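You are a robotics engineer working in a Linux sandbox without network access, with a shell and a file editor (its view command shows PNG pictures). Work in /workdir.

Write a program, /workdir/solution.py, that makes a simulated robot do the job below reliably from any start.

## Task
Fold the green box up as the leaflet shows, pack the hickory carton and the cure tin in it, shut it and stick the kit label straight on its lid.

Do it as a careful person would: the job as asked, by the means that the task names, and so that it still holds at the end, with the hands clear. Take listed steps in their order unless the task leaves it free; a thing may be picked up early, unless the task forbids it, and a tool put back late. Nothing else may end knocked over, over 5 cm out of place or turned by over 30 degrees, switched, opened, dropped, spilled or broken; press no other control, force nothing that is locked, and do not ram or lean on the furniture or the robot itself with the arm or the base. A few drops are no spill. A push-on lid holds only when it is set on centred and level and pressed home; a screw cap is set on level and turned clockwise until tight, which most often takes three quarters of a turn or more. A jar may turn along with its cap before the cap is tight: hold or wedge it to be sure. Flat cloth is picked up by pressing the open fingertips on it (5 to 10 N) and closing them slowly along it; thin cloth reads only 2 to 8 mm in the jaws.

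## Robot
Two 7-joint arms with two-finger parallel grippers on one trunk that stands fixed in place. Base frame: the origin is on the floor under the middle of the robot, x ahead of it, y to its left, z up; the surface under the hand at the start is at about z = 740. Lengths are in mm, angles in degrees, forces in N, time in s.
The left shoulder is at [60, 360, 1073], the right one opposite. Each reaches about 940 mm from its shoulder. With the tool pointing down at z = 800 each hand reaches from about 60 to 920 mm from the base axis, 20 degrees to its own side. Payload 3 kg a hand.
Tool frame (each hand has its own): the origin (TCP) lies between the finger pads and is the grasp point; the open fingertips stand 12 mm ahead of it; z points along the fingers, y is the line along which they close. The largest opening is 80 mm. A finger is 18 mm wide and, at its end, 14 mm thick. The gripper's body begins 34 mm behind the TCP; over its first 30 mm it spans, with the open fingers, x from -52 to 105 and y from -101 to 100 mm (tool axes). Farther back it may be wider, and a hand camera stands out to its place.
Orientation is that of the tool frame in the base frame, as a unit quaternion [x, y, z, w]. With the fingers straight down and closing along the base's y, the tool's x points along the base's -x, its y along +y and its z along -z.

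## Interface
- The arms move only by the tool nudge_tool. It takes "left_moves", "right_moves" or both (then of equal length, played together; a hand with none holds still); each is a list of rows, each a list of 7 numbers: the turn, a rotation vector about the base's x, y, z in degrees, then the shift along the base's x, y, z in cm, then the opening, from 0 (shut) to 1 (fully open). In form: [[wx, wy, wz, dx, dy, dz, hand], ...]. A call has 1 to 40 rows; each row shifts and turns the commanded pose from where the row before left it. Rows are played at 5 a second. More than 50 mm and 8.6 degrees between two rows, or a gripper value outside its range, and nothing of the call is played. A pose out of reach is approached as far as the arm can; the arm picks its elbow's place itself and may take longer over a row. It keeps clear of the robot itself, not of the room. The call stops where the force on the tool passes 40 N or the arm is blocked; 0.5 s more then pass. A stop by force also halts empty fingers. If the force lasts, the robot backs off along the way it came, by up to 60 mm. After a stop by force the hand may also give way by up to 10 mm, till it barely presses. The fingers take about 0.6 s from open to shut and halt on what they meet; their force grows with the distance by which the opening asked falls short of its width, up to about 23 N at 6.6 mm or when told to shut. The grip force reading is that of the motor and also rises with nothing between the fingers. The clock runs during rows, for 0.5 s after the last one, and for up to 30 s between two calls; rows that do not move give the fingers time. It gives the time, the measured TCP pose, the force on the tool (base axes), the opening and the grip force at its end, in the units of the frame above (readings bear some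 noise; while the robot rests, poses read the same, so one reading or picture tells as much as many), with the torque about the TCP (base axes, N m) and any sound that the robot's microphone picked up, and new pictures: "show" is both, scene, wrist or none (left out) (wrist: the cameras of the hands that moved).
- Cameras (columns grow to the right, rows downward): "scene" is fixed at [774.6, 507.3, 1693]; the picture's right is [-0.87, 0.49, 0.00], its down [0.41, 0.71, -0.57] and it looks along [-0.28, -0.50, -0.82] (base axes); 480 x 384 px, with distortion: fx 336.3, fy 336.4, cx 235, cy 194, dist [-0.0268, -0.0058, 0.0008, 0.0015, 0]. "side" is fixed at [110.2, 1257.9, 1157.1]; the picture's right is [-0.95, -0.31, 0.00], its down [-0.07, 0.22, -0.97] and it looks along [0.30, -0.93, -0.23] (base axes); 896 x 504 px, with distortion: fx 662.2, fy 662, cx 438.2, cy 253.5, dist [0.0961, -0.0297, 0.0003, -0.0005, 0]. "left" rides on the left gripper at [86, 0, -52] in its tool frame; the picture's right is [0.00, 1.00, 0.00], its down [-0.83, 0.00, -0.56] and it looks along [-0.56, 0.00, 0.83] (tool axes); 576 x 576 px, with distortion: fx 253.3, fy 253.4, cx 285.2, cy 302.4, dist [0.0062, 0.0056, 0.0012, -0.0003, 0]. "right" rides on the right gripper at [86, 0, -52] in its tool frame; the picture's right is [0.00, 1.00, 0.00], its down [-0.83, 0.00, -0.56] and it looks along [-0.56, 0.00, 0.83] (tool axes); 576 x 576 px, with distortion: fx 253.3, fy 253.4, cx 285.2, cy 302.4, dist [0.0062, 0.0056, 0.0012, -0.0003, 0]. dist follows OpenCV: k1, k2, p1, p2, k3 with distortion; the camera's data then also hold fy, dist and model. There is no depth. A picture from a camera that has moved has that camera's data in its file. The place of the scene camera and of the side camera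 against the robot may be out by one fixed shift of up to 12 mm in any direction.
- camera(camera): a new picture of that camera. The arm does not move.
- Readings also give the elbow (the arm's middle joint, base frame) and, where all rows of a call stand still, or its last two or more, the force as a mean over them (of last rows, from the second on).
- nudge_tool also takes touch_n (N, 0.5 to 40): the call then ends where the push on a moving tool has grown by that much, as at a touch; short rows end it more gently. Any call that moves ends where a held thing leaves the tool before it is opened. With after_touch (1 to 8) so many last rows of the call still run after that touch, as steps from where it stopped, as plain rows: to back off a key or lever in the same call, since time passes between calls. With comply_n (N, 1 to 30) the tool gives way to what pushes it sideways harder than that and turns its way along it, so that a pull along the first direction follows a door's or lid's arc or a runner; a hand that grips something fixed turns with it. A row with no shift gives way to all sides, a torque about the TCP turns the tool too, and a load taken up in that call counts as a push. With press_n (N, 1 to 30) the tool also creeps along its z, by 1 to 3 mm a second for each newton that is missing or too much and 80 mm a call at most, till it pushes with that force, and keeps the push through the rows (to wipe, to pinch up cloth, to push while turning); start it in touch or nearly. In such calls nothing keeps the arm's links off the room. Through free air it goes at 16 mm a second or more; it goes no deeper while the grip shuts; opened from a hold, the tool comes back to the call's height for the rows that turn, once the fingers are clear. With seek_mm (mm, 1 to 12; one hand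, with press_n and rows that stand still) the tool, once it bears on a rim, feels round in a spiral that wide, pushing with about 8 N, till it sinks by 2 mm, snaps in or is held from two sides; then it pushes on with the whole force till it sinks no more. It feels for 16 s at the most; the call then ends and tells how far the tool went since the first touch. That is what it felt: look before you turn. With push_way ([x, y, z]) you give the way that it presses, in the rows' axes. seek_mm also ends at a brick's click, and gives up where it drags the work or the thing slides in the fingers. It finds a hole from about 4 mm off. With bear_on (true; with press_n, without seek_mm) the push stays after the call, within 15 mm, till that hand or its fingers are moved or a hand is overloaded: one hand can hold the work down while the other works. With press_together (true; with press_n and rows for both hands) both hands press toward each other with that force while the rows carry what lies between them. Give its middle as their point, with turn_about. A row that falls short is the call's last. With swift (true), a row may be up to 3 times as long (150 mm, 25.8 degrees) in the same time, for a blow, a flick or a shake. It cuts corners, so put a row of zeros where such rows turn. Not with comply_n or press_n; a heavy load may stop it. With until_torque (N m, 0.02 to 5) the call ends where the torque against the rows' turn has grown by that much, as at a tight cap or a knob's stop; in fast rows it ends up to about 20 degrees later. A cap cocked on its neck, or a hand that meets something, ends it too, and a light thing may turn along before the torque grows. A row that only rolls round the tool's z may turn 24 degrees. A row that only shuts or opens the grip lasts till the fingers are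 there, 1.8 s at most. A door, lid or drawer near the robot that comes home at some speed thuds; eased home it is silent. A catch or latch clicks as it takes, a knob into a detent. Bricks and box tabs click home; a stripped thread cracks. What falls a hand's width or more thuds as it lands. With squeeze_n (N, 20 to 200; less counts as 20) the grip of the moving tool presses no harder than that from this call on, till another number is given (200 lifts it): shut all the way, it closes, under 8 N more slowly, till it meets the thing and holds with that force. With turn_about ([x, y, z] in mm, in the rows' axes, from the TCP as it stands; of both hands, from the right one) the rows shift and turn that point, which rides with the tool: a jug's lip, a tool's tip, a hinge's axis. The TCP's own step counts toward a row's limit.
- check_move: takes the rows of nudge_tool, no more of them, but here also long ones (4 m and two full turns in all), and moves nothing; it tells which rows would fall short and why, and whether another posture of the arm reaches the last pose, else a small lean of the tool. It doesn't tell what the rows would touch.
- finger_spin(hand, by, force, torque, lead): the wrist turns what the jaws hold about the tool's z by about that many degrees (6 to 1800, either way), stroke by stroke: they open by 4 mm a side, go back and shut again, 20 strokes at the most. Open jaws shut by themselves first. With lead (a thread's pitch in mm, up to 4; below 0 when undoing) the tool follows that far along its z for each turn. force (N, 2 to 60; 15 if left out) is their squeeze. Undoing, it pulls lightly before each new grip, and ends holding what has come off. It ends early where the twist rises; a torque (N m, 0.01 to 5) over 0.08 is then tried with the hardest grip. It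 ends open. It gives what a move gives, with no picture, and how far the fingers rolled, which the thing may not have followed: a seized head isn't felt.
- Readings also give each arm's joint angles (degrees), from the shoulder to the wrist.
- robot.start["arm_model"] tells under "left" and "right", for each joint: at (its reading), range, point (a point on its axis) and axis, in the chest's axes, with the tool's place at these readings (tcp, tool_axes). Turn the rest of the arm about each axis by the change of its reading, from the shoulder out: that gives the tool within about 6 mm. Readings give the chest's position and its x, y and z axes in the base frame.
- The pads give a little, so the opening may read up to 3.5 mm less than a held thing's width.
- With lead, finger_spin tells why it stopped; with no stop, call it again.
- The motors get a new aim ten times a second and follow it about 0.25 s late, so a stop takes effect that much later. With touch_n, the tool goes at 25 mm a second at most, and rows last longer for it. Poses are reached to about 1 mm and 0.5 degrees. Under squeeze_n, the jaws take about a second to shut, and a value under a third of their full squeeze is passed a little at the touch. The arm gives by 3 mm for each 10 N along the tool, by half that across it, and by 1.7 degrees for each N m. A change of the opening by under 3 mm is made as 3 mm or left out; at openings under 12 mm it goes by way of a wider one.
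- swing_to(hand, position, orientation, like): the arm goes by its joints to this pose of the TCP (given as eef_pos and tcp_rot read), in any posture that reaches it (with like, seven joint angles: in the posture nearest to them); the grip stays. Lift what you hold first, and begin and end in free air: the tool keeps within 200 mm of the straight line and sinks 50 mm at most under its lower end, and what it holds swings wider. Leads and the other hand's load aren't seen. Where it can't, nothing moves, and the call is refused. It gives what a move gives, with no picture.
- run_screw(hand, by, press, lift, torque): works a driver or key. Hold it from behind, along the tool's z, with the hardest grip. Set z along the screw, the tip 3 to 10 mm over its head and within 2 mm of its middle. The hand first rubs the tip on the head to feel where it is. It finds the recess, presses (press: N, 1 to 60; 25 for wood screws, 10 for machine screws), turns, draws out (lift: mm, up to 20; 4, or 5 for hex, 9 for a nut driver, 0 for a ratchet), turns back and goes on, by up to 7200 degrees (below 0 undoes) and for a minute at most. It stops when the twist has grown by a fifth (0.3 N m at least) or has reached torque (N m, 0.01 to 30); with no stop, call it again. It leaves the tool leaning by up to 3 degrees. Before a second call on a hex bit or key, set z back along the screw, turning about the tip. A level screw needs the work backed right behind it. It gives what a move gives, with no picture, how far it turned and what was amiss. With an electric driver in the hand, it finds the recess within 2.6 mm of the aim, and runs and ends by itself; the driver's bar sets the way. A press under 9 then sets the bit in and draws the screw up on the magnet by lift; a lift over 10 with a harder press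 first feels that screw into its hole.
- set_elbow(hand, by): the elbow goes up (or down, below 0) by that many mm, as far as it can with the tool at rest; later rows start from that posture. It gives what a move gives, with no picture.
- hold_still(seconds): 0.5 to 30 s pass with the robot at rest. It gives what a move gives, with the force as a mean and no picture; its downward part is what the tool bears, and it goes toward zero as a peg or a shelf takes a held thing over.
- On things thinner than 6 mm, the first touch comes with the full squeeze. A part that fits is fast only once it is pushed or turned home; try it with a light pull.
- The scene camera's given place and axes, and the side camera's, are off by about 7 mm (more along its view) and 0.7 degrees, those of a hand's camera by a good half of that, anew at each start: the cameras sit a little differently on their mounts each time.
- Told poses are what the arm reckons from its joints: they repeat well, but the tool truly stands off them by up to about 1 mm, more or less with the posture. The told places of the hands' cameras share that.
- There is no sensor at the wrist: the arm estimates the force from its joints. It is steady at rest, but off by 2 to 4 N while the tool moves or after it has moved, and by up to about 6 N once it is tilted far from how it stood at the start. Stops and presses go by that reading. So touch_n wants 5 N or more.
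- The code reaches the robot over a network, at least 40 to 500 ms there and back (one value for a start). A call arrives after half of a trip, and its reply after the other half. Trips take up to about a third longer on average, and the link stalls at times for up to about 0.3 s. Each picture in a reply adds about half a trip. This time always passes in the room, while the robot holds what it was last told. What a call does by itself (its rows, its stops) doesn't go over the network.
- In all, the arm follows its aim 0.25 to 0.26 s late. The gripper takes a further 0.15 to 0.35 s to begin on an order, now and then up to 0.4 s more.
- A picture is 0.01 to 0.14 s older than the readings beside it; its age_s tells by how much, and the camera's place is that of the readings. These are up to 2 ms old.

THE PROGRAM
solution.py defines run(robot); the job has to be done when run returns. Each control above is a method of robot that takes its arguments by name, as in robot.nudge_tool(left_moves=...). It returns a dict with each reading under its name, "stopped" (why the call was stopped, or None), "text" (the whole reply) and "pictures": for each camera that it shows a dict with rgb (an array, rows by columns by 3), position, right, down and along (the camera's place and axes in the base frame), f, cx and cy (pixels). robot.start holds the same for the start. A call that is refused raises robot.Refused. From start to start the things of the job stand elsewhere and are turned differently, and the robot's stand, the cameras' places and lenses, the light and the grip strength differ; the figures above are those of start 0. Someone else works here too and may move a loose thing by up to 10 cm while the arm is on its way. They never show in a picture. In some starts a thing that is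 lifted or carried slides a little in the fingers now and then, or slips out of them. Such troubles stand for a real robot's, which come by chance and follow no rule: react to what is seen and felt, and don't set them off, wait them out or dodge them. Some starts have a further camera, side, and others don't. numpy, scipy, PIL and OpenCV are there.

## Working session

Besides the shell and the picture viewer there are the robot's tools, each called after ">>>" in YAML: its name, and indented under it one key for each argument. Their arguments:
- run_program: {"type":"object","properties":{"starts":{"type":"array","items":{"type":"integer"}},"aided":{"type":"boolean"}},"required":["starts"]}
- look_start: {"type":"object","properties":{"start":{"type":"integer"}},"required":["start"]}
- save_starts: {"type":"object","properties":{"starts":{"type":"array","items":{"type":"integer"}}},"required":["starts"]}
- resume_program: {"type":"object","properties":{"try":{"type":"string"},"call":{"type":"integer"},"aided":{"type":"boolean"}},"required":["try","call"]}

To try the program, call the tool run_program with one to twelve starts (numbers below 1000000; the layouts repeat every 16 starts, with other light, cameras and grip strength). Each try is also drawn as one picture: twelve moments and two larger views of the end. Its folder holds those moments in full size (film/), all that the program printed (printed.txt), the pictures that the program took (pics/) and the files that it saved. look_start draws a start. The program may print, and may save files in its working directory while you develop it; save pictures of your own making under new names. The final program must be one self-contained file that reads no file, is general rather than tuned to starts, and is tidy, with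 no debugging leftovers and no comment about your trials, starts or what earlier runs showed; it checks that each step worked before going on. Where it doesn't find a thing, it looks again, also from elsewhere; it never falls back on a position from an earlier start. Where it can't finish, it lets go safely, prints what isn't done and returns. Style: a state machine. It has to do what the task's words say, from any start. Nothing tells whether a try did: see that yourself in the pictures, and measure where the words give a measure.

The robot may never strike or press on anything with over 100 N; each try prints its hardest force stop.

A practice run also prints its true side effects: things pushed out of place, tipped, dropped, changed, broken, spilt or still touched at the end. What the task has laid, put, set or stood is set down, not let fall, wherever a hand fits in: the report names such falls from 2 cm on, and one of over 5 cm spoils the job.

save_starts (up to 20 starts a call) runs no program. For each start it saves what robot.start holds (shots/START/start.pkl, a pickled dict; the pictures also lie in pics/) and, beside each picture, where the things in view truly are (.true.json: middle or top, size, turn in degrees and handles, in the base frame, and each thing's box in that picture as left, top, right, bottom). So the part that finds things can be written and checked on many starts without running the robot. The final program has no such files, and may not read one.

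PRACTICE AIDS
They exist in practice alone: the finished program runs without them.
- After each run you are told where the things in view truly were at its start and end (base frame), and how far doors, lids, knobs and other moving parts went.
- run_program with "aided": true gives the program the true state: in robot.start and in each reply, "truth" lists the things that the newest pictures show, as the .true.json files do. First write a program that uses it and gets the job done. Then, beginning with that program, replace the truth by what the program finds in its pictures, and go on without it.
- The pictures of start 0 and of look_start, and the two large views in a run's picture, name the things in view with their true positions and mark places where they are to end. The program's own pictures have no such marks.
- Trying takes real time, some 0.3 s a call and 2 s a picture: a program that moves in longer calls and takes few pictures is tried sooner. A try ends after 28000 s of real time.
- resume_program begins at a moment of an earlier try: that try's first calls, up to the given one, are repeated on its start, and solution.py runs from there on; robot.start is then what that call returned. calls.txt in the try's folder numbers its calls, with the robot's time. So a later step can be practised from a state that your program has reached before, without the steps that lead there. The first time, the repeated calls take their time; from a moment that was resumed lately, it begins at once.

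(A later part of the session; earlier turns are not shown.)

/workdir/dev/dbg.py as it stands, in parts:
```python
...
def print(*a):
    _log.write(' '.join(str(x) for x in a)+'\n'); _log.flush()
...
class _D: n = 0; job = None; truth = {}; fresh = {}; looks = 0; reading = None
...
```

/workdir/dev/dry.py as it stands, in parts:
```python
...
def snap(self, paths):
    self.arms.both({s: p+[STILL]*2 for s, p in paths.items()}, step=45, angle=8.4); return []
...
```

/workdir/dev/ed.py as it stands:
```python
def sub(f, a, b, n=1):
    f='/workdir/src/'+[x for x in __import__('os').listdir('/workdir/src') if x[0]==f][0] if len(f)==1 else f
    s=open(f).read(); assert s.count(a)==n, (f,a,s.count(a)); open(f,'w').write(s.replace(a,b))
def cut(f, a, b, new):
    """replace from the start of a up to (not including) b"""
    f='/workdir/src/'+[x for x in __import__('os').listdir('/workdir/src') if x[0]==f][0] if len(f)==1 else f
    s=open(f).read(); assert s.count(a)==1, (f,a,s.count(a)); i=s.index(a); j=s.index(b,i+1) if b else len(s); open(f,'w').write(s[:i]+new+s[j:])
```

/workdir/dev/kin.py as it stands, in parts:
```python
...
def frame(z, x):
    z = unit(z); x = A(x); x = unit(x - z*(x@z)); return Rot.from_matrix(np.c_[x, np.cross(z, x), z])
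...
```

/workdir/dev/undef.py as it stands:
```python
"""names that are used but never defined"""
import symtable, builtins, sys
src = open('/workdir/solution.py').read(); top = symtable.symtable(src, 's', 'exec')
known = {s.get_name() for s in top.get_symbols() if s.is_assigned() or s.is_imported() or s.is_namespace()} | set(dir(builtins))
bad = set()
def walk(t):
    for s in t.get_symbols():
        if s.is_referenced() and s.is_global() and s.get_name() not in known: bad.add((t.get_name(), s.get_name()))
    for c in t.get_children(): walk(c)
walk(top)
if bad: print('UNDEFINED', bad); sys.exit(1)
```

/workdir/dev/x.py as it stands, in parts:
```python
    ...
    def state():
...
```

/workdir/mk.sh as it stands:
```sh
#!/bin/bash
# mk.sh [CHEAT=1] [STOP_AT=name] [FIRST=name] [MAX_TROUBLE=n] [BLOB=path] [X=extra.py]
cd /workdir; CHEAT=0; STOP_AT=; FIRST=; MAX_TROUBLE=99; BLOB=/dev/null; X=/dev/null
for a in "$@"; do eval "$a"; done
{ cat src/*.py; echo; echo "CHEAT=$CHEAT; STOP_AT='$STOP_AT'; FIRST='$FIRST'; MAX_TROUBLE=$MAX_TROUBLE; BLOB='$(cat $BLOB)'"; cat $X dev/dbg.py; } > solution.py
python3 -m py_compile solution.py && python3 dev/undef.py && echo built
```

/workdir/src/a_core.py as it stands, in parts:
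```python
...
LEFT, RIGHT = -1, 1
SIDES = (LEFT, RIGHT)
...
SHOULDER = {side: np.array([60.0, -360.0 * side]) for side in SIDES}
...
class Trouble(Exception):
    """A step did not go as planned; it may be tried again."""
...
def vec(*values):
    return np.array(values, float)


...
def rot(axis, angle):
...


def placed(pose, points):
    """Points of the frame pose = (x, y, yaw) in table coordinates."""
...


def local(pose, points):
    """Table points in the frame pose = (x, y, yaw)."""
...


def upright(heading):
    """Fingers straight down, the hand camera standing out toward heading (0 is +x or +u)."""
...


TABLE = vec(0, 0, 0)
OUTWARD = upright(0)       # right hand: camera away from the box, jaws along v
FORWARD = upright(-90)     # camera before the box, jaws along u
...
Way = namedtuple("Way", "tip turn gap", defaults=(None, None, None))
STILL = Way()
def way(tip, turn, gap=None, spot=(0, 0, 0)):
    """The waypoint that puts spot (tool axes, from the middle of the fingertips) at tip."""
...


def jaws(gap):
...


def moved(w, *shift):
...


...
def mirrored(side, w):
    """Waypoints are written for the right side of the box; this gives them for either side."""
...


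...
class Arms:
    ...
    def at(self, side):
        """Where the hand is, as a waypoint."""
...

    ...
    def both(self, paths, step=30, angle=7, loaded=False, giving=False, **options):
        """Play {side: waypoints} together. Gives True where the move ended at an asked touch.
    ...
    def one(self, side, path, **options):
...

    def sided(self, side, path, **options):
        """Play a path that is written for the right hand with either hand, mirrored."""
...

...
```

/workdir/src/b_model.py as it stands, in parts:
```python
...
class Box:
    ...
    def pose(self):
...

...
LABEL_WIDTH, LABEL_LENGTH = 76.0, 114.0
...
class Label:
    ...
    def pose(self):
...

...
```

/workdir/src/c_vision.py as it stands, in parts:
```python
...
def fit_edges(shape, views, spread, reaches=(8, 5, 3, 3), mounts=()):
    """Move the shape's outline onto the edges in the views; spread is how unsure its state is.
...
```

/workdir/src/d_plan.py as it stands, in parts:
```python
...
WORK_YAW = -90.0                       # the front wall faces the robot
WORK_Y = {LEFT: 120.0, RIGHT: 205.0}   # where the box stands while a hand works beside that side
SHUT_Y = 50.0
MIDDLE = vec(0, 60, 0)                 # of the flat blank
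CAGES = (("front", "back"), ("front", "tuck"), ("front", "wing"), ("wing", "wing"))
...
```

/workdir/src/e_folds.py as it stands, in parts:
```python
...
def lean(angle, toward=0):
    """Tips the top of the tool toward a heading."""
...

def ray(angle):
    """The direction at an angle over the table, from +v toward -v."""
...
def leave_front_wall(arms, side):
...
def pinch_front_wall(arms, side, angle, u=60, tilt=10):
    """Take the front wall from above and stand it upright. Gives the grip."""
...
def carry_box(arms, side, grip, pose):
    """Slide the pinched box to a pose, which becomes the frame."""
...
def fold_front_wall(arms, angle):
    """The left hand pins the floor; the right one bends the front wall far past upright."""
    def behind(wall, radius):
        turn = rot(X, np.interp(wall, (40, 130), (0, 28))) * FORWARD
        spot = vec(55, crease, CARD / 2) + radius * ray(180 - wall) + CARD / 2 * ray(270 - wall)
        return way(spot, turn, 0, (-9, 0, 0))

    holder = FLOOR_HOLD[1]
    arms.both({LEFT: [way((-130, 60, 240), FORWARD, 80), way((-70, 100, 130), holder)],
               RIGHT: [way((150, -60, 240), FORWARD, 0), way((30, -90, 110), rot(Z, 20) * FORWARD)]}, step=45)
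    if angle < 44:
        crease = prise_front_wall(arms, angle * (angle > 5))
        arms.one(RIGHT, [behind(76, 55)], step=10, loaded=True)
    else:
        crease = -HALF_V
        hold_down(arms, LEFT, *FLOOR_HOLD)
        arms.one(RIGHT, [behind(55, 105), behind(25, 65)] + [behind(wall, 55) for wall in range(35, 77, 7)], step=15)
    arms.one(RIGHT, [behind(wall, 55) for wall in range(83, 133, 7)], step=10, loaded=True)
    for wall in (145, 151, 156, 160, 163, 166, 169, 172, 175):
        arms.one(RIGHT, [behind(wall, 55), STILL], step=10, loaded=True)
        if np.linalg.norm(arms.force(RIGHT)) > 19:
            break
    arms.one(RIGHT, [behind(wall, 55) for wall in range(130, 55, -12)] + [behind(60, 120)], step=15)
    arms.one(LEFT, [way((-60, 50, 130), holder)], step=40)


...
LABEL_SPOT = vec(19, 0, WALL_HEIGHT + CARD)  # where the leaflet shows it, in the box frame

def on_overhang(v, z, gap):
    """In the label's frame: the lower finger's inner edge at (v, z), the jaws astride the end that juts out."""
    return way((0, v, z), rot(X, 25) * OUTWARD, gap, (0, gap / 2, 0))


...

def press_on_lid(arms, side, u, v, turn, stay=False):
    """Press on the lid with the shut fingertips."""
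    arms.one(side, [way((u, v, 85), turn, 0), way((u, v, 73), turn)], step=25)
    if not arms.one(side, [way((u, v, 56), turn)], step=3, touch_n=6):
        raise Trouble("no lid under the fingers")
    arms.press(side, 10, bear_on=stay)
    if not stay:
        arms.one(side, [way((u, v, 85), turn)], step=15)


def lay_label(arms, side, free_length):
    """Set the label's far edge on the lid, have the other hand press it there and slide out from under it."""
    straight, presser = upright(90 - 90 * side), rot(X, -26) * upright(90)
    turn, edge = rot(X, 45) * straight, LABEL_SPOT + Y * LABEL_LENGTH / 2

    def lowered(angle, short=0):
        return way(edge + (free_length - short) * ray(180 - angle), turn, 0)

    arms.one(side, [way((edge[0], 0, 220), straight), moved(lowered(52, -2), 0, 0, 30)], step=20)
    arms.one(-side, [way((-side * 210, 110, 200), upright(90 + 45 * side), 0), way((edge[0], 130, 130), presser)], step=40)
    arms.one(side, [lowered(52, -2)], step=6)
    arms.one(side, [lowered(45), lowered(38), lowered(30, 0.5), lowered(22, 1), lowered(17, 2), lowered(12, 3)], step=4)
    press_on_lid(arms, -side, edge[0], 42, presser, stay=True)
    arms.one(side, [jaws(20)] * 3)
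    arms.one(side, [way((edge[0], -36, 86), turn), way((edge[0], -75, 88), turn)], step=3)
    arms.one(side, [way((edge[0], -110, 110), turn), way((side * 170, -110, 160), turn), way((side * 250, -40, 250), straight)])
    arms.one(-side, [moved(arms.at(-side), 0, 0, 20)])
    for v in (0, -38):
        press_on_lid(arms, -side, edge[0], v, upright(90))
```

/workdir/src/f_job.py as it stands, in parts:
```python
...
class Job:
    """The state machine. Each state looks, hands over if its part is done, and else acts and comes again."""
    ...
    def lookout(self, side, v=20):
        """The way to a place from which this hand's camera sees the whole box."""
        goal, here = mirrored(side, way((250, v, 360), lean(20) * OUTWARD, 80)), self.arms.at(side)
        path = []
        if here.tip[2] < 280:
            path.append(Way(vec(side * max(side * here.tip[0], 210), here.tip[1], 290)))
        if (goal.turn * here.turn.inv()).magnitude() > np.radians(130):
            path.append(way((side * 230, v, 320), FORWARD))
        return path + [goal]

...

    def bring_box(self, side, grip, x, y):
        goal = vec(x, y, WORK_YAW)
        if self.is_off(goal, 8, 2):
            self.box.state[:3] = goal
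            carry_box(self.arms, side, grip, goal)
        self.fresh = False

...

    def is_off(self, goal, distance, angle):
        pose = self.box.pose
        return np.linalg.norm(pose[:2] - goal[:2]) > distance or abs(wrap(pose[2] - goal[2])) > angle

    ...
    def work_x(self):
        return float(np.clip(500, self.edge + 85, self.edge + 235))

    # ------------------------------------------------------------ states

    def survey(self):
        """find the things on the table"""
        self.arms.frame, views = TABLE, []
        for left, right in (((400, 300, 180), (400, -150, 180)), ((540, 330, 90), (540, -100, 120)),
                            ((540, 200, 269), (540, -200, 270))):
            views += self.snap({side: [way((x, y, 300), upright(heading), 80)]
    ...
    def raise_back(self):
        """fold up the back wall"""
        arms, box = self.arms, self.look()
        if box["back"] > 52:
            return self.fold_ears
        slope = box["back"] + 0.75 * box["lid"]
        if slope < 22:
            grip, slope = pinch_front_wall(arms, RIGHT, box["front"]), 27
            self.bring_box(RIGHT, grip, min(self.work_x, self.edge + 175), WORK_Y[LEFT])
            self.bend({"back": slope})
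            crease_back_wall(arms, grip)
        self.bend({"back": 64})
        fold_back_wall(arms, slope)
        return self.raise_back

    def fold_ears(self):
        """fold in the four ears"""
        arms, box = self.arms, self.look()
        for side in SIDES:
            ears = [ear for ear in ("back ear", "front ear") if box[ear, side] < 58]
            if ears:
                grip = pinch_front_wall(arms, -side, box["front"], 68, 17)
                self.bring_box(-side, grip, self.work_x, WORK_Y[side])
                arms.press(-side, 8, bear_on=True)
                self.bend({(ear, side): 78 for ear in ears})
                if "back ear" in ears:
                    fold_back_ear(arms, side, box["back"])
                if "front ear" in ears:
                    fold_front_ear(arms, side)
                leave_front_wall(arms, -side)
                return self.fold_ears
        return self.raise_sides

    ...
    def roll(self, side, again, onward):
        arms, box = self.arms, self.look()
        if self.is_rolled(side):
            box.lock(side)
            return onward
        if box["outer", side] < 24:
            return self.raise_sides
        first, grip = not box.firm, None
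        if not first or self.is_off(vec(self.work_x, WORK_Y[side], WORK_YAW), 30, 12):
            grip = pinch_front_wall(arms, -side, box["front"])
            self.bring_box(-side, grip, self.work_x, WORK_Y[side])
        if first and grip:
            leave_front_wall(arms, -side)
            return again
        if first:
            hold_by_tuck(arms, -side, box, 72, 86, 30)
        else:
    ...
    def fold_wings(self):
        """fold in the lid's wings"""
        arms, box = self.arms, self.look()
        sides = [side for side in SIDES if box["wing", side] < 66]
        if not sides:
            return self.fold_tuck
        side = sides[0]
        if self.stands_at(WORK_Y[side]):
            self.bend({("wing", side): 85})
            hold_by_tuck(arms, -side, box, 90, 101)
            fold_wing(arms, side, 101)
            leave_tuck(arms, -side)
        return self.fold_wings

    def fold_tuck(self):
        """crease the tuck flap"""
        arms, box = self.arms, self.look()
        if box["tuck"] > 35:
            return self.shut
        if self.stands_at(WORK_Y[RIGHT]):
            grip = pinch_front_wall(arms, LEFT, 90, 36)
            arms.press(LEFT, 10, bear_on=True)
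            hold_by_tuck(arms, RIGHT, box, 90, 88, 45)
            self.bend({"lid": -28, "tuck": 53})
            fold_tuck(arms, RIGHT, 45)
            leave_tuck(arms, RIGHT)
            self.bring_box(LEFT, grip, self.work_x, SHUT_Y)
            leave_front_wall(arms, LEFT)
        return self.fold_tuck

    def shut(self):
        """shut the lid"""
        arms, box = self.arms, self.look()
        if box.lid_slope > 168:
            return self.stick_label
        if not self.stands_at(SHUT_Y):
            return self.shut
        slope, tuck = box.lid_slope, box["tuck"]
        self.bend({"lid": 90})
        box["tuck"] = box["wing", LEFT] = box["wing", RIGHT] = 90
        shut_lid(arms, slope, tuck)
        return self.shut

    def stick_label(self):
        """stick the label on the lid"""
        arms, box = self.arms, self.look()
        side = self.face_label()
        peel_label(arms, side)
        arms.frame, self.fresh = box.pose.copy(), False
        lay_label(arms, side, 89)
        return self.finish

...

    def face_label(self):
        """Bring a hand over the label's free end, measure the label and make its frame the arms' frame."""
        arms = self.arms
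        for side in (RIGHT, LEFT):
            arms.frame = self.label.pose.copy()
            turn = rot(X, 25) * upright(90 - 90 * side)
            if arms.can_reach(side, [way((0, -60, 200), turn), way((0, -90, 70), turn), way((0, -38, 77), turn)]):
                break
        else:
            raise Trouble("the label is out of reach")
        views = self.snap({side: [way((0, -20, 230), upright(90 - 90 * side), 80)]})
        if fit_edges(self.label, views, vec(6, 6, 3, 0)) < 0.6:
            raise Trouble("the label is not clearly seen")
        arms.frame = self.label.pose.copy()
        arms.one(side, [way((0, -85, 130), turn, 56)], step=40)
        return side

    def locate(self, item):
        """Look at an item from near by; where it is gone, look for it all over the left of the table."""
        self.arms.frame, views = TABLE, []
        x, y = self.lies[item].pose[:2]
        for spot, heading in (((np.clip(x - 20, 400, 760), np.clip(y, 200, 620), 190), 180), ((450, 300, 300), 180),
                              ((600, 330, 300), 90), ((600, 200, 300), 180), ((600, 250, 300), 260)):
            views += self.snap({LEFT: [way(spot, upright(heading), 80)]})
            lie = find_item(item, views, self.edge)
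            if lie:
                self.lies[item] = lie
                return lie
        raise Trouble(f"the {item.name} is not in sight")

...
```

```bash
cd /workdir && cat > tmp/ed1.py <<'E'
exec(open('/workdir/dev/ed.py').read())
cut('e','def on_overhang(v, z, gap):','def press_on_lid','''def label_hand(label):
    """The hand that gets at the label's free end, and its turn: leaning to its own side if that is far."""
    distance = {side: np.linalg.norm(placed(label.pose, -26 * Y)[:2] - SHOULDER[side]) for side in SIDES}
    side = RIGHT if distance[RIGHT] > 355 else LEFT
    return side, lean(np.clip((distance[side] - 750) / 2.5, 0, 30)) * OUTWARD


def peel_label(arms, side, turn):
    """In the label's frame: bend its free end up with one finger, pinch it and peel it off its backing."""
    def astride(v, z, gap=80):
        return way((0, v, z), rot(X, 13) * turn, gap, (0, gap / 2, 0))

    arms.sided(side, [astride(-68, 130), astride(-68, 100)])
    arms.sided(side, [astride(-68, 63), astride(-56, 63)], step=10)
    arms.sided(side, [astride(*spot) for spot in ((-53, 65), (-49, 69), (-44, 74), (-39, 79), (-33, 84), (-28, 87))], step=3)
    arms.sided(side, [astride(-28, 87, gap) for gap in (72, 64, 56, 48, 40, 32, 24, 16, 8, 0, 0)])
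    arms.sided(side, [astride(-24, 104, 0)], step=4)
    arms.sided(side, [astride(-12, 140, 0)], step=6)
    arms.sided(side, [astride(0, 180, 0), way((-30, 0, 205), turn)], step=10)


''')
cut('e','def lay_label(arms, side, free_length):',None,'''def lay_label(arms, side, turn, free_length):
    """Set the label's far edge on the lid, have the other hand press it there and slide out from under it."""
    straight, presser = mirrored(side, way((0, 0, 0), turn)).turn, rot(X, -26) * upright(90)
    turn, edge = rot(X, 45) * straight, LABEL_SPOT + Y * LABEL_LENGTH / 2

    def lowered(angle, short=0):
        return way(edge + (free_length - short) * ray(180 - angle), turn, 0)

    arms.one(side, [way((edge[0], 0, 220), straight), moved(lowered(52, -2), 0, 0, 30)], step=20)
    arms.one(-side, [way((-side * 210, 110, 220), upright(90 + 45 * side), 0), way((edge[0], 130, 130), presser)], step=40)
    arms.one(side, [lowered(52, -2)], step=6)
    arms.one(side, [lowered(45), lowered(38), lowered(30, 0.5), lowered(22, 1), lowered(17, 2), lowered(12, 3)], step=4)
    press_on_lid(arms, -side, edge[0], 42, presser, stay=True)
    arms.one(side, [jaws(20)] * 3)
    arms.one(side, [way((edge[0], -36, 86), turn), way((edge[0], -75, 88), turn)], step=3)
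    arms.one(side, [way((edge[0], -90, 130), turn), way((side * 110, -70, 220), upright(90 - 90 * side)),
                    way((side * 280, 20, 260), upright(90 - 90 * side))])
    arms.one(-side, [moved(arms.at(-side), 0, 0, 20)])
    for v in (0, -38):
        press_on_lid(arms, -side, edge[0], v, upright(90))
''')
cut('f','    def face_label(self):','    def locate(self, item):','''    def face_label(self):
        """Measure the label from near by, and make its frame the arms' frame. Gives the hand and its turn."""
        arms = self.arms
        side, turn = label_hand(self.label)
        if side == LEFT:
            arms.frame = TABLE
            arms.one(RIGHT, [way((520, -400, 360), upright(270)), way((440, -760, 340), upright(270))], step=45)
            arms.one(LEFT, [way((440, 0, 280), upright(90))], step=45)
        arms.frame = self.label.pose.copy()
        views = self.snap({side: [mirrored(side, way((-30, 0, 205), turn, 80))]})
        if fit_edges(self.label, views, vec(6, 6, 3, 0)) < 0.6:
            raise Trouble("the label is not clearly seen")
        arms.frame = self.label.pose.copy()
        return side, turn

''')
sub('f','''        side = self.face_label()
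        peel_label(arms, side)
''','''        side, turn = self.face_label()
        peel_label(arms, side, turn)
''')
sub('f','lay_label(arms, side, 89)','lay_label(arms, side, turn, 89)')
cut('f','    def bring_box(self','    def is_off','''    def bring_box(self, side, grip, goal):
        if self.is_off(goal, 8, 2):
            self.box.state[:3] = goal
            carry_box(self.arms, side, grip, goal)
        self.fresh = False

    def stands_at(self, goal):
        """Whether the box, its walls rolled, stands at this pose. If not, it is taken there."""
        if not self.is_off(goal, 25, 6):
            return True
        self.bring_box(RIGHT, pinch_front_wall(self.arms, RIGHT, 90, 36), goal)
        leave_front_wall(self.arms, RIGHT)
        return False

''')
sub('f','''        return float(np.clip(500, self.edge + 85, self.edge + 235))
''','''        return float(np.clip(500, self.edge + 85, self.edge + 235))

    def work_pose(self, side):
        return vec(self.work_x, WORK_Y[side], WORK_YAW)

    @property
    def shut_pose(self):
        return vec(self.work_x, SHUT_Y, WORK_YAW + 20 * (label_hand(self.label)[0] == LEFT))
''')
sub('f','grip, min(self.work_x, self.edge + 175), WORK_Y[LEFT])','grip, vec(min(self.work_x, self.edge + 175), WORK_Y[LEFT], WORK_YAW))')
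sub('f','grip, self.work_x, WORK_Y[side])','grip, self.work_pose(side))',3)
sub('f','self.is_off(vec(self.work_x, WORK_Y[side], WORK_YAW), 30, 12)','self.is_off(self.work_pose(side), 30, 12)')
sub('f','self.stands_at(WORK_Y[side])','self.stands_at(self.work_pose(side))')
sub('f','self.stands_at(WORK_Y[RIGHT])','self.stands_at(self.work_pose(RIGHT))')
sub('f','grip, self.work_x, SHUT_Y)','grip, self.shut_pose)')
sub('f','self.stands_at(SHUT_Y)','self.stands_at(self.shut_pose)')
E
python3 tmp/ed1.py; for k in 2 5 0 12; do python3 dev/dry.py $k hands | grep -E "layout|label|shut|finish|tuck|lid"; done
```

```text
layout 2 calls 292 rows 2386 swings 12 time 623
  pinch_front_wall<fold_tuck     hands 999 arm 320 margin 5 l j4 err 1 
  look<fold_tuck                 hands 999 arm 274 margin 0 l j4 err 79 
  shut_lid                       hands  27 arm  70 margin 25 l j4 err 1 l[-26 -7 70 147 12 36 -36]
  lay_label                      hands  34 arm  75 margin 13 l j4 err 1 
  press_on_lid<lay_label         hands  27 arm  75 margin 36 r j4 err 1 
layout 5 calls 292 rows 2435 swings 14 time 633
  look<fold_tuck                 hands 999 arm 301 margin 0 l j4 err 10 
  shut_lid                       hands  27 arm  70 margin 17 r j4 err 1 
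  lay_label                      hands  34 arm   8 margin -21 r j4 err 239 
  press_on_lid<lay_label         hands  27 arm   4 margin -21 r j4 err 452 
  look<finish                    hands 999 arm 271 margin -21 r j4 err 674 r[164 -20 -131 96 164 -33 24]
layout 0 calls 292 rows 2372 swings 16 time 620
  look<fold_tuck                 hands 999 arm 298 margin 0 l j4 err 16 
  shut_lid                       hands  27 arm  70 margin 17 r j4 err 1 
  lay_label                      hands  29 arm   8 margin -21 r j4 err 239 l[-51 21 82 140 -13 17 -31]
  press_on_lid<lay_label         hands  22 arm  13 margin -21 r j4 err 452 
  look<finish                    hands 999 arm 271 margin -21 r j4 err 674 r[164 -20 -131 96 164 -33 24]
layout 12 calls 293 rows 2444 swings 15 time 635
  shut_lid                       hands  27 arm  78 margin 31 l j4 err 1 
  lay_label                      hands  34 arm  75 margin 31 r j4 err 1 
  press_on_lid<lay_label         hands  26 arm  75 margin 44 l j4 err 1 
```

```bash
cd /workdir && TRACE=la python3 dev/dry.py 5 | grep -E "^(face_label|lay_label).* r " | head -40
```

```text
face_label 263 r [520 -243 1111] [2 -16 6 131 20 64 -90] 0
face_label 263 r [520 -361 1112] [-4 -17 2 131 5 66 -94] 0
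face_label 263 r [502 -480 1108] [-10 -17 -5 132 -1 65 -104] 0
face_label 263 r [476 -600 1101] [-16 -13 -13 128 -3 64 -117] 0
face_label 263 r [449 -720 1094] [-21 -4 -22 120 -2 64 -131] 0
lay_label 274 r [453 -724 1085] [-20 -3 -22 120 -1 63 -136] 0
lay_label 274 r [492 -615 1065] [-14 -8 -16 128 -2 59 -133] 0
lay_label 274 r [531 -507 1045] [-8 -8 -9 131 -1 56 -132] 0
lay_label 274 r [571 -399 1025] [-2 -3 -3 129 -0 54 -130] 0
lay_label 274 r [610 -290 1005] [4 5 3 122 -0 53 -129] 0
lay_label 274 r [649 -182 985] [10 17 8 110 -3 54 -129] 0
lay_label 274 r [670 -86 961] [14 29 12 94 -5 60 -134] 0
lay_label 274 r [654 -16 926] [18 42 16 78 -6 74 -145] 0
lay_label 274 r [639 55 892] [25 62 18 47 -8 94 -156] 1
lay_label 283 r [551 48 827] [41 99 10 6 -3 137 -163] 239
```

```bash
cd /workdir && cat > tmp/ed1.py <<'E'
exec(open('/workdir/dev/ed.py').read())
sub('e','way((-side * 210, 110, 220), upright(90 + 45 * side), 0), way((edge[0], 130, 130), presser)]','way((-side * 210, 90, 220), upright(90 + 45 * side), 0), way((edge[0], 90, 125), presser)]')
sub('f','''        return vec(self.work_x, SHUT_Y, WORK_YAW + 20 * (label_hand(self.label)[0] == LEFT))''','''        return vec(self.work_x, *SHUT_PLACE[label_hand(self.label)[0]])''')
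sub('d','''SHUT_Y = 50.0
''','''SHUT_PLACE = {LEFT: (20.0, -70.0), RIGHT: (50.0, WORK_YAW)}  # y and yaw, by the hand that brings the label
''')
sub('f','Way(vec(side * max(side * here.tip[0], 210), here.tip[1], 290))','Way(vec(side * max(side * here.tip[0], 230), max(here.tip[1], -30), 290))')
E
python3 tmp/ed1.py; for k in 2 5 0 12; do python3 dev/dry.py $k hands | grep -E "layout|label|shut|finish|tuck|lid|look"; done
```

```text
layout 2 calls 292 rows 2383 swings 11 time 623
  look<raise_back                hands 999 arm 301 margin 21 r j4 err 0 r[-28 -9 64 153 38 29 -87]
  hold_by_tuck<roll              hands 999 arm 277 margin 38 l j4 err 0 l[-47 10 61 126 -9 53 -70]
  unpinch<leave_tuck             hands  46 arm 112 margin 25 l j4 err 1 l[-49 21 61 107 -15 79 -71]
  look<roll                      hands 999 arm 365 margin 15 l j4 err 1 l[-80 -9 64 119 16 76 -112]
  pinch_front_wall<fold_tuck     hands 999 arm 320 margin 5 l j4 err 1 
  look<fold_tuck                 hands 999 arm 277 margin 0 l j4 err 0 
  shut_lid                       hands  27 arm  68 margin 24 r j7 err 1 l[-18 -7 64 145 10 39 -32]
  lay_label                      hands  34 arm  75 margin 14 l j4 err 1 
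  press_on_lid<lay_label         hands  22 arm  75 margin 40 r j4 err 1 
layout 5 calls 292 rows 2431 swings 14 time 632
  shut_lid                       hands  27 arm  69 margin 24 r j7 err 1 
  lay_label                      hands  34 arm  75 margin 19 l j4 err 1 
  press_on_lid<lay_label         hands  21 arm  75 margin 45 r j4 err 1 
layout 0 calls 292 rows 2368 swings 15 time 620
  look<fold_tuck                 hands 999 arm 277 margin 5 l j4 err 0 
  shut_lid                       hands  27 arm  69 margin 24 r j7 err 1 
  lay_label                      hands  29 arm  77 margin 19 l j4 err 1 l[-41 21 76 137 -13 17 -27]
  press_on_lid<lay_label         hands  17 arm  77 margin 45 r j4 err 1 
layout 12 calls 293 rows 2445 swings 24 time 636
  look<raise_front               hands 113 arm 108 margin -21 l j4 err 1120 l[-113 -99 -164 6 -164 -33 -144]
  look<raise_back                hands 999 arm 300 margin -21 l j4 err 697 l[164 -99 -164 6 -164 -33 119]
  look<fold_ears                 hands 999 arm 321 margin -21 l j4 err 697 l[164 -99 -164 6 -164 -33 119]
  look<raise_sides               hands 999 arm 386 margin -21 l j4 err 697 l[164 -99 -164 6 -164 -33 119]
  hold_by_tuck<roll              hands 999 arm 310 margin -21 l j4 err 881 l[164 -99 -164 6 -164 -33 117]
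  unpinch<leave_tuck             hands  46 arm 175 margin -21 l j4 err 834 l[164 -48 -164 30 -164 -33 117]
  look<roll                      hands 999 arm 365 margin -21 l j4 err 766 l[164 -99 -164 6 -164 -33 105]
  look<pack                      hands 999 arm 412 margin -21 l j4 err 697 l[164 -99 -164 6 -164 -33 119]
  hold_by_tuck<fold_wings        hands 999 arm 238 margin -21 l j4 err 692 l[164 -99 -164 6 -164 -33 117]
  look<fold_wings                hands 999 arm 397 margin -21 l j4 err 697 l[164 -99 -164 6 -164 -33 119]
  pinch_front_wall<fold_tuck     hands 999 arm 390 margin -21 l j4 err 710 l[164 -99 -164 6 -164 -33 110]
  look<fold_tuck                 hands 999 arm 348 margin -21 l j4 err 715 l[164 -99 -164 6 -164 -33 119]
  shut_lid                       hands  27 arm  72 margin -21 l j4 err 647 l[-164 -99 164 6 164 -33 -209]
  look<shut                      hands 999 arm 325 margin -21 l j4 err 645 l[-164 -99 164 6 164 -33 -209]
  lay_label                      hands  34 arm 151 margin -21 l j4 err 1553 l[164 -99 -164 6 -164 -33 119]
  press_on_lid<lay_label         hands  21 arm 143 margin -21 l j4 err 793 l[-164 -99 164 6 164 -33 -209]
  look<finish                    hands 999 arm 247 margin -21 l j4 err 823 l[-164 -99 164 6 164 -33 -209]
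```

```bash
cd /workdir && cat > tmp/ed1.py <<'E'
exec(open('/workdir/dev/ed.py').read())
sub('e','arms.one(LEFT, [way((-60, 50, 130), holder)], step=40)','arms.one(LEFT, [way((-60, 50, 110), holder), way((-150, 40, 200), FORWARD)], step=40)')
E
python3 tmp/ed1.py; for k in 12 13 ; do python3 dev/dry.py $k hands ; done; ./mk.sh MAX_TROUBLE=2
```

```text
layout 12 calls 293 rows 2447 swings 24 time 636
  locate                         hands 999 arm 456 margin -21 l j4 err 667 l[164 -99 -164 6 -164 -33 119]
  pick                           hands 999 arm 439 margin -21 l j4 err 686 l[164 -72 -164 6 -164 -33 119]
  set_down                       hands 999 arm 311 margin -21 l j4 err 684 l[164 -99 -164 6 -164 -33 119]
  fold_front_wall                hands   9 arm  37 margin -21 l j4 err 402 
  prise_front_wall               hands  34 arm  33 margin 49 r j2 err 0 
  hold_down<prise_front_wall     hands  86 arm  74 margin -21 l j4 err 124 
  look<raise_front               hands 999 arm  38 margin -21 l j4 err 768 l[136 -99 -164 6 -164 -33 119]
  carry_box<bring_box            hands 999 arm 245 margin -21 l j4 err 760 l[164 -99 -164 6 -164 -33 119]
  crease_back_wall               hands  87 arm 201 margin -21 l j4 err 621 l[164 -99 -164 6 -164 -33 115]
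  hold_down<crease_back_wall     hands 999 arm 220 margin -21 l j4 err 583 l[164 -86 -164 6 -164 -33 119]
  unpinch<leave_front_wall       hands 123 arm 177 margin -21 l j4 err 789 l[164 -99 -164 6 -164 -33 119]
  fold_back_wall                 hands 999 arm 184 margin -21 l j4 err 723 l[164 -66 -164 6 -164 -33 119]
  look<raise_back                hands 999 arm 300 margin -21 l j4 err 697 l[164 -99 -164 6 -164 -33 119]
  pinch_front_wall<fold_ears     hands 999 arm 359 margin -21 l j4 err 727 l[164 -99 -164 6 -164 -33 119]
  fold_back_ear                  hands  32 arm 102 margin -21 l j4 err 670 l[164 -99 -164 6 -164 -33 119]
  fold_front_ear                 hands  12 arm  89 margin -21 l j4 err 659 l[164 -99 -164 6 -164 -33 119]
  look<fold_ears                 hands 999 arm 321 margin -21 l j4 err 697 l[164 -99 -164 6 -164 -33 119]
  pinch_front_wall<raise_sides   hands 999 arm 263 margin -21 l j4 err 738 l[164 -99 -164 6 -164 -33 119]
  raise_side_flap                hands  20 arm  80 margin -21 l j4 err 660 l[164 -99 -164 6 -164 -33 115]
  look<raise_sides               hands 999 arm 386 margin -21 l j4 err 697 l[164 -99 -164 6 -164 -33 119]
  hold_by_tuck<roll              hands 999 arm 310 margin -21 l j4 err 881 l[164 -99 -164 6 -164 -33 117]
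  curl_side_flap                 hands  50 arm  98 margin -21 l j4 err 664 l[164 -99 -164 6 -164 -33 119]
  roll                           hands  47 arm 146 margin -1 l j4 err 671 l[164 -34 -164 70 -164 -33 110]
  seat_side_wall                 hands   2 arm  68 margin -21 l j4 err 597 l[164 -99 -164 6 -164 -33 119]
  leave_side_wall                hands  22 arm  85 margin -21 l j4 err 594 l[164 -99 -164 6 -164 -33 119]
  unpinch<leave_tuck             hands  46 arm 175 margin -21 l j4 err 834 l[164 -48 -164 30 -164 -33 117]
  look<roll                      hands 999 arm 365 margin -21 l j4 err 766 l[164 -99 -164 6 -164 -33 105]
  pack                           hands 999 arm 283 margin -21 l j4 err 715 l[164 -70 -164 6 -164 -33 119]
  look<pack                      hands 999 arm 412 margin -21 l j4 err 697 l[164 -99 -164 6 -164 -33 119]
  hold_by_tuck<fold_wings        hands 999 arm 238 margin -21 l j4 err 692 l[164 -99 -164 6 -164 -33 117]
  fold_wing                      hands  95 arm 179 margin -21 l j4 err 677 l[164 -99 -164 6 -164 -33 119]
  look<fold_wings                hands 999 arm 397 margin -21 l j4 err 697 l[164 -99 -164 6 -164 -33 119]
  pinch_front_wall<fold_tuck     hands 999 arm 390 margin -21 l j4 err 710 l[164 -99 -164 6 -164 -33 110]
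  look<fold_tuck                 hands 999 arm 348 margin -21 l j4 err 715 l[164 -99 -164 6 -164 -33 119]
  shut_lid                       hands  27 arm  72 margin -21 l j4 err 647 l[-164 -99 164 6 164 -33 -209]
  look<shut                      hands 999 arm 325 margin -21 l j4 err 645 l[-164 -99 164 6 164 -33 -209]
  lay_label                      hands  34 arm 151 margin -21 l j4 err 1553 l[164 -99 -164 6 -164 -33 119]
  press_on_lid<lay_label         hands  21 arm 143 margin -21 l j4 err 793 l[-164 -99 164 6 164 -33 -209]
  look<finish                    hands 999 arm 247 margin -21 l j4 err 823 l[-164 -99 164 6 164 -33 -209]
layout 13 calls 287 rows 2300 swings 12 time 604
  fold_front_wall                hands   9 arm 115 margin 36 r j6 err 1 
  fold_back_ear                  hands  32 arm 102 margin 27 l j4 err 1 
  fold_front_ear                 hands  12 arm  89 margin 7 l j4 err 1 
  raise_side_flap                hands  20 arm  79 margin 16 l j4 err 1 
  curl_side_flap                 hands  50 arm  98 margin 21 l j4 err 1 
  seat_side_wall                 hands   2 arm  68 margin 23 l j4 err 1 
  leave_side_wall                hands  22 arm  85 margin 19 l j4 err 1 
  shut_lid                       hands  27 arm  77 margin 27 l j4 err 1 
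  lay_label                      hands  34 arm  75 margin 29 r j4 err 1 
  press_on_lid<lay_label         hands  21 arm  75 margin 41 l j4 err 1 
built
```

```bash
cd /workdir && TRACE=o python3 dev/dry.py 12 v | awk '$NF>3 && /\] [0-9]+$/ {c++} {a[NR]=$0} c==3 && !d {for(i=NR-22;i<=NR;i++) print a[i]; d=1}'
```

```text
fold_front_wall 36 l [623 365 1103] [-17 2 11 113 20 68 -98] 1
fold_front_wall 36 r [614 -127 1103] [10 4 8 111 20 59 -74] 1
fold_front_wall 36 l [632 339 1077] [-14 3 13 116 16 60 -74] 0
fold_front_wall 36 r [597 -104 1077] [13 4 9 116 15 53 -49] 0
fold_front_wall 36 l [640 312 1052] [-11 5 14 117 11 54 -48] 0
fold_front_wall 36 r [580 -82 1052] [16 4 10 118 8 49 -23] 0
fold_front_wall 36 l [649 285 1026] [-8 9 14 116 4 52 -21] 0
fold_front_wall 36 r [564 -60 1026] [20 7 11 119 2 49 3] 0
fold_front_wall 36 l [658 259 1001] [-3 14 13 112 -3 53 5] 0
fold_front_wall 36 r [547 -37 1001] [23 10 10 118 -2 51 28] 1
fold_front_wall 36 l [677 230 954] [1 29 13 94 -3 71 14] 0
fold_front_wall 36 r [531 10 949] [27 17 12 115 -5 48 35] 0
fold_front_wall 36 l [701 200 898] [5 57 12 55 -2 101 15] 1
fold_front_wall 36 r [516 70 884] [31 28 13 110 -9 43 33] 0
prise_front_wall 37 r [534 99 842] [33 37 13 102 -11 43 31] 0
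prise_front_wall 37 r [556 108 760] [34 50 11 93 -13 39 31] 0
prise_front_wall 38 r [556 108 758] [34 50 11 93 -13 39 31] 0
prise_front_wall 40 r [556 108 764] [34 49 11 93 -13 39 31] 0
prise_front_wall 40 r [475 116 764] [38 42 11 106 -14 32 38] 0
hold_down<prise_front_wall 41 l [692 183 850] [11 82 12 16 -2 121 16] 0
hold_down<prise_front_wall 41 l [641 160 763] [17 99 12 6 -1 129 17] 102
hold_down<prise_front_wall 42 l [641 160 761] [17 99 12 6 -0 129 17] 99
hold_down<prise_front_wall 42 l [641 160 756] [17 99 11 6 1 128 17] 90
```

```bash
cd /workdir && { sed '/^for k,pose in L/,$d' tmp/k8.py; cat <<'E'
for x,y in ((605,120),(590,120),(605,170),(555,120)):
  for tilt in (-40,-35):
    T=rot(Z,-90)*rot(X,tilt)*FORWARD; out=[]
    for p in ((-40,32,2),(-70,100,130),(-70,60,110),(-60,50,110)):
        q,e,mar,_=kin.ik('left',placed(vec(x,y,-90),vec(*p))-T.apply(Z)*12+Z*740,T,np.array([0,40,10,80,0,80,10.])); out.append('%s e%.0f'%(q[[1,3,5]],e))
    print(x,y,tilt,*out)
E
} > tmp/k12.py; python3 tmp/k12.py; grep -l "raise_back" runs/*start12*/log.txt runs/*start{4,20,28}/log.txt 2>/dev/null
```

```text
605 120 -40 [65 62 92] e0 [82 11 124] e25 [60 56 104] e0 [57 60 102] e0
605 120 -35 [60 72 83] e0 [68 36 110] e0 [53 66 95] e0 [51 70 93] e0
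590 120 -40 [61 69 88] e0 [74 27 118] e2 [55 64 100] e0 [53 68 98] e0
590 120 -35 [57 77 80] e0 [60 52 103] e0 [50 73 92] e0 [48 76 90] e0
605 170 -40 [62 68 90] e0 [81 14 124] e13 [57 61 102] e0 [54 65 100] e0
605 170 -35 [57 76 81] e0 [62 47 105] e0 [51 70 93] e0 [49 74 92] e0
555 120 -40 [55 82 82] e0 [55 61 103] e0 [47 78 94] e0 [45 81 92] e0
555 120 -35 [51 88 75] e0 [49 70 95] e0 [43 85 86] e0 [41 87 85] e0
runs/083_start12/log.txt
```

```bash
cd /workdir && cat > tmp/ed1.py <<'E'
exec(open('/workdir/dev/ed.py').read())
sub('e','way((-70, 100, 130), holder)]','way((-70, 65, 110), holder)]')
E
python3 tmp/ed1.py; python3 dev/dry.py 12 hands
cat > dev/x_peel.py <<'E'

def _peel(self):
    """peel test"""
    arms = self.arms
    side, turn = self.face_label()
    print('HAND', side, turn.as_rotvec(degrees=True))
    peel_label(arms, side, turn)
    arms.frame = self.shut_pose
    arms.one(side, [way((19, 0, 220), mirrored(side, way((0, 0, 0), turn)).turn)], step=20)
    arms.one(side, [way((19, 0, 200), rot(X, 45) * mirrored(side, way((0, 0, 0), turn)).turn)], step=20)
    arms.both({-side: [way((-side * 200, 0, 200), lean(20 * -side) * upright(90 + 90 * side))], side: [STILL]}, show="wrist")
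    l = _D.truth['kit label']; print('LABEL', local(arms.frame, vec(*l['centre'])) - Z * 740, l['yaw'] - arms.frame[2], l['tilt'], l.get('size'))
    raise _End
Job.clear_table = _peel
E
./mk.sh MAX_TROUBLE=0 X=dev/x_peel.py
```

```text
layout 12 calls 293 rows 2446 swings 12 time 636
  fold_front_wall                hands   9 arm 115 margin 28 l j4 err 1 
  fold_back_ear                  hands  32 arm 102 margin 30 l j4 err 1 
  fold_front_ear                 hands  12 arm  89 margin 10 l j4 err 1 
  raise_side_flap                hands  20 arm  79 margin 19 l j4 err 1 
  curl_side_flap                 hands  50 arm  98 margin 25 l j4 err 1 
  seat_side_wall                 hands   2 arm  68 margin 27 l j4 err 1 
  leave_side_wall                hands  22 arm  85 margin 22 l j4 err 1 
  fold_wing                      hands  95 arm 179 margin 39 r j2 err 1 r[-20 58 61 111 82 22 -163]
  shut_lid                       hands  27 arm  72 margin 27 r j7 err 1 
  lay_label                      hands  34 arm  75 margin 31 r j4 err 1 
  press_on_lid<lay_label         hands  21 arm  75 margin 44 l j4 err 1 
built
```

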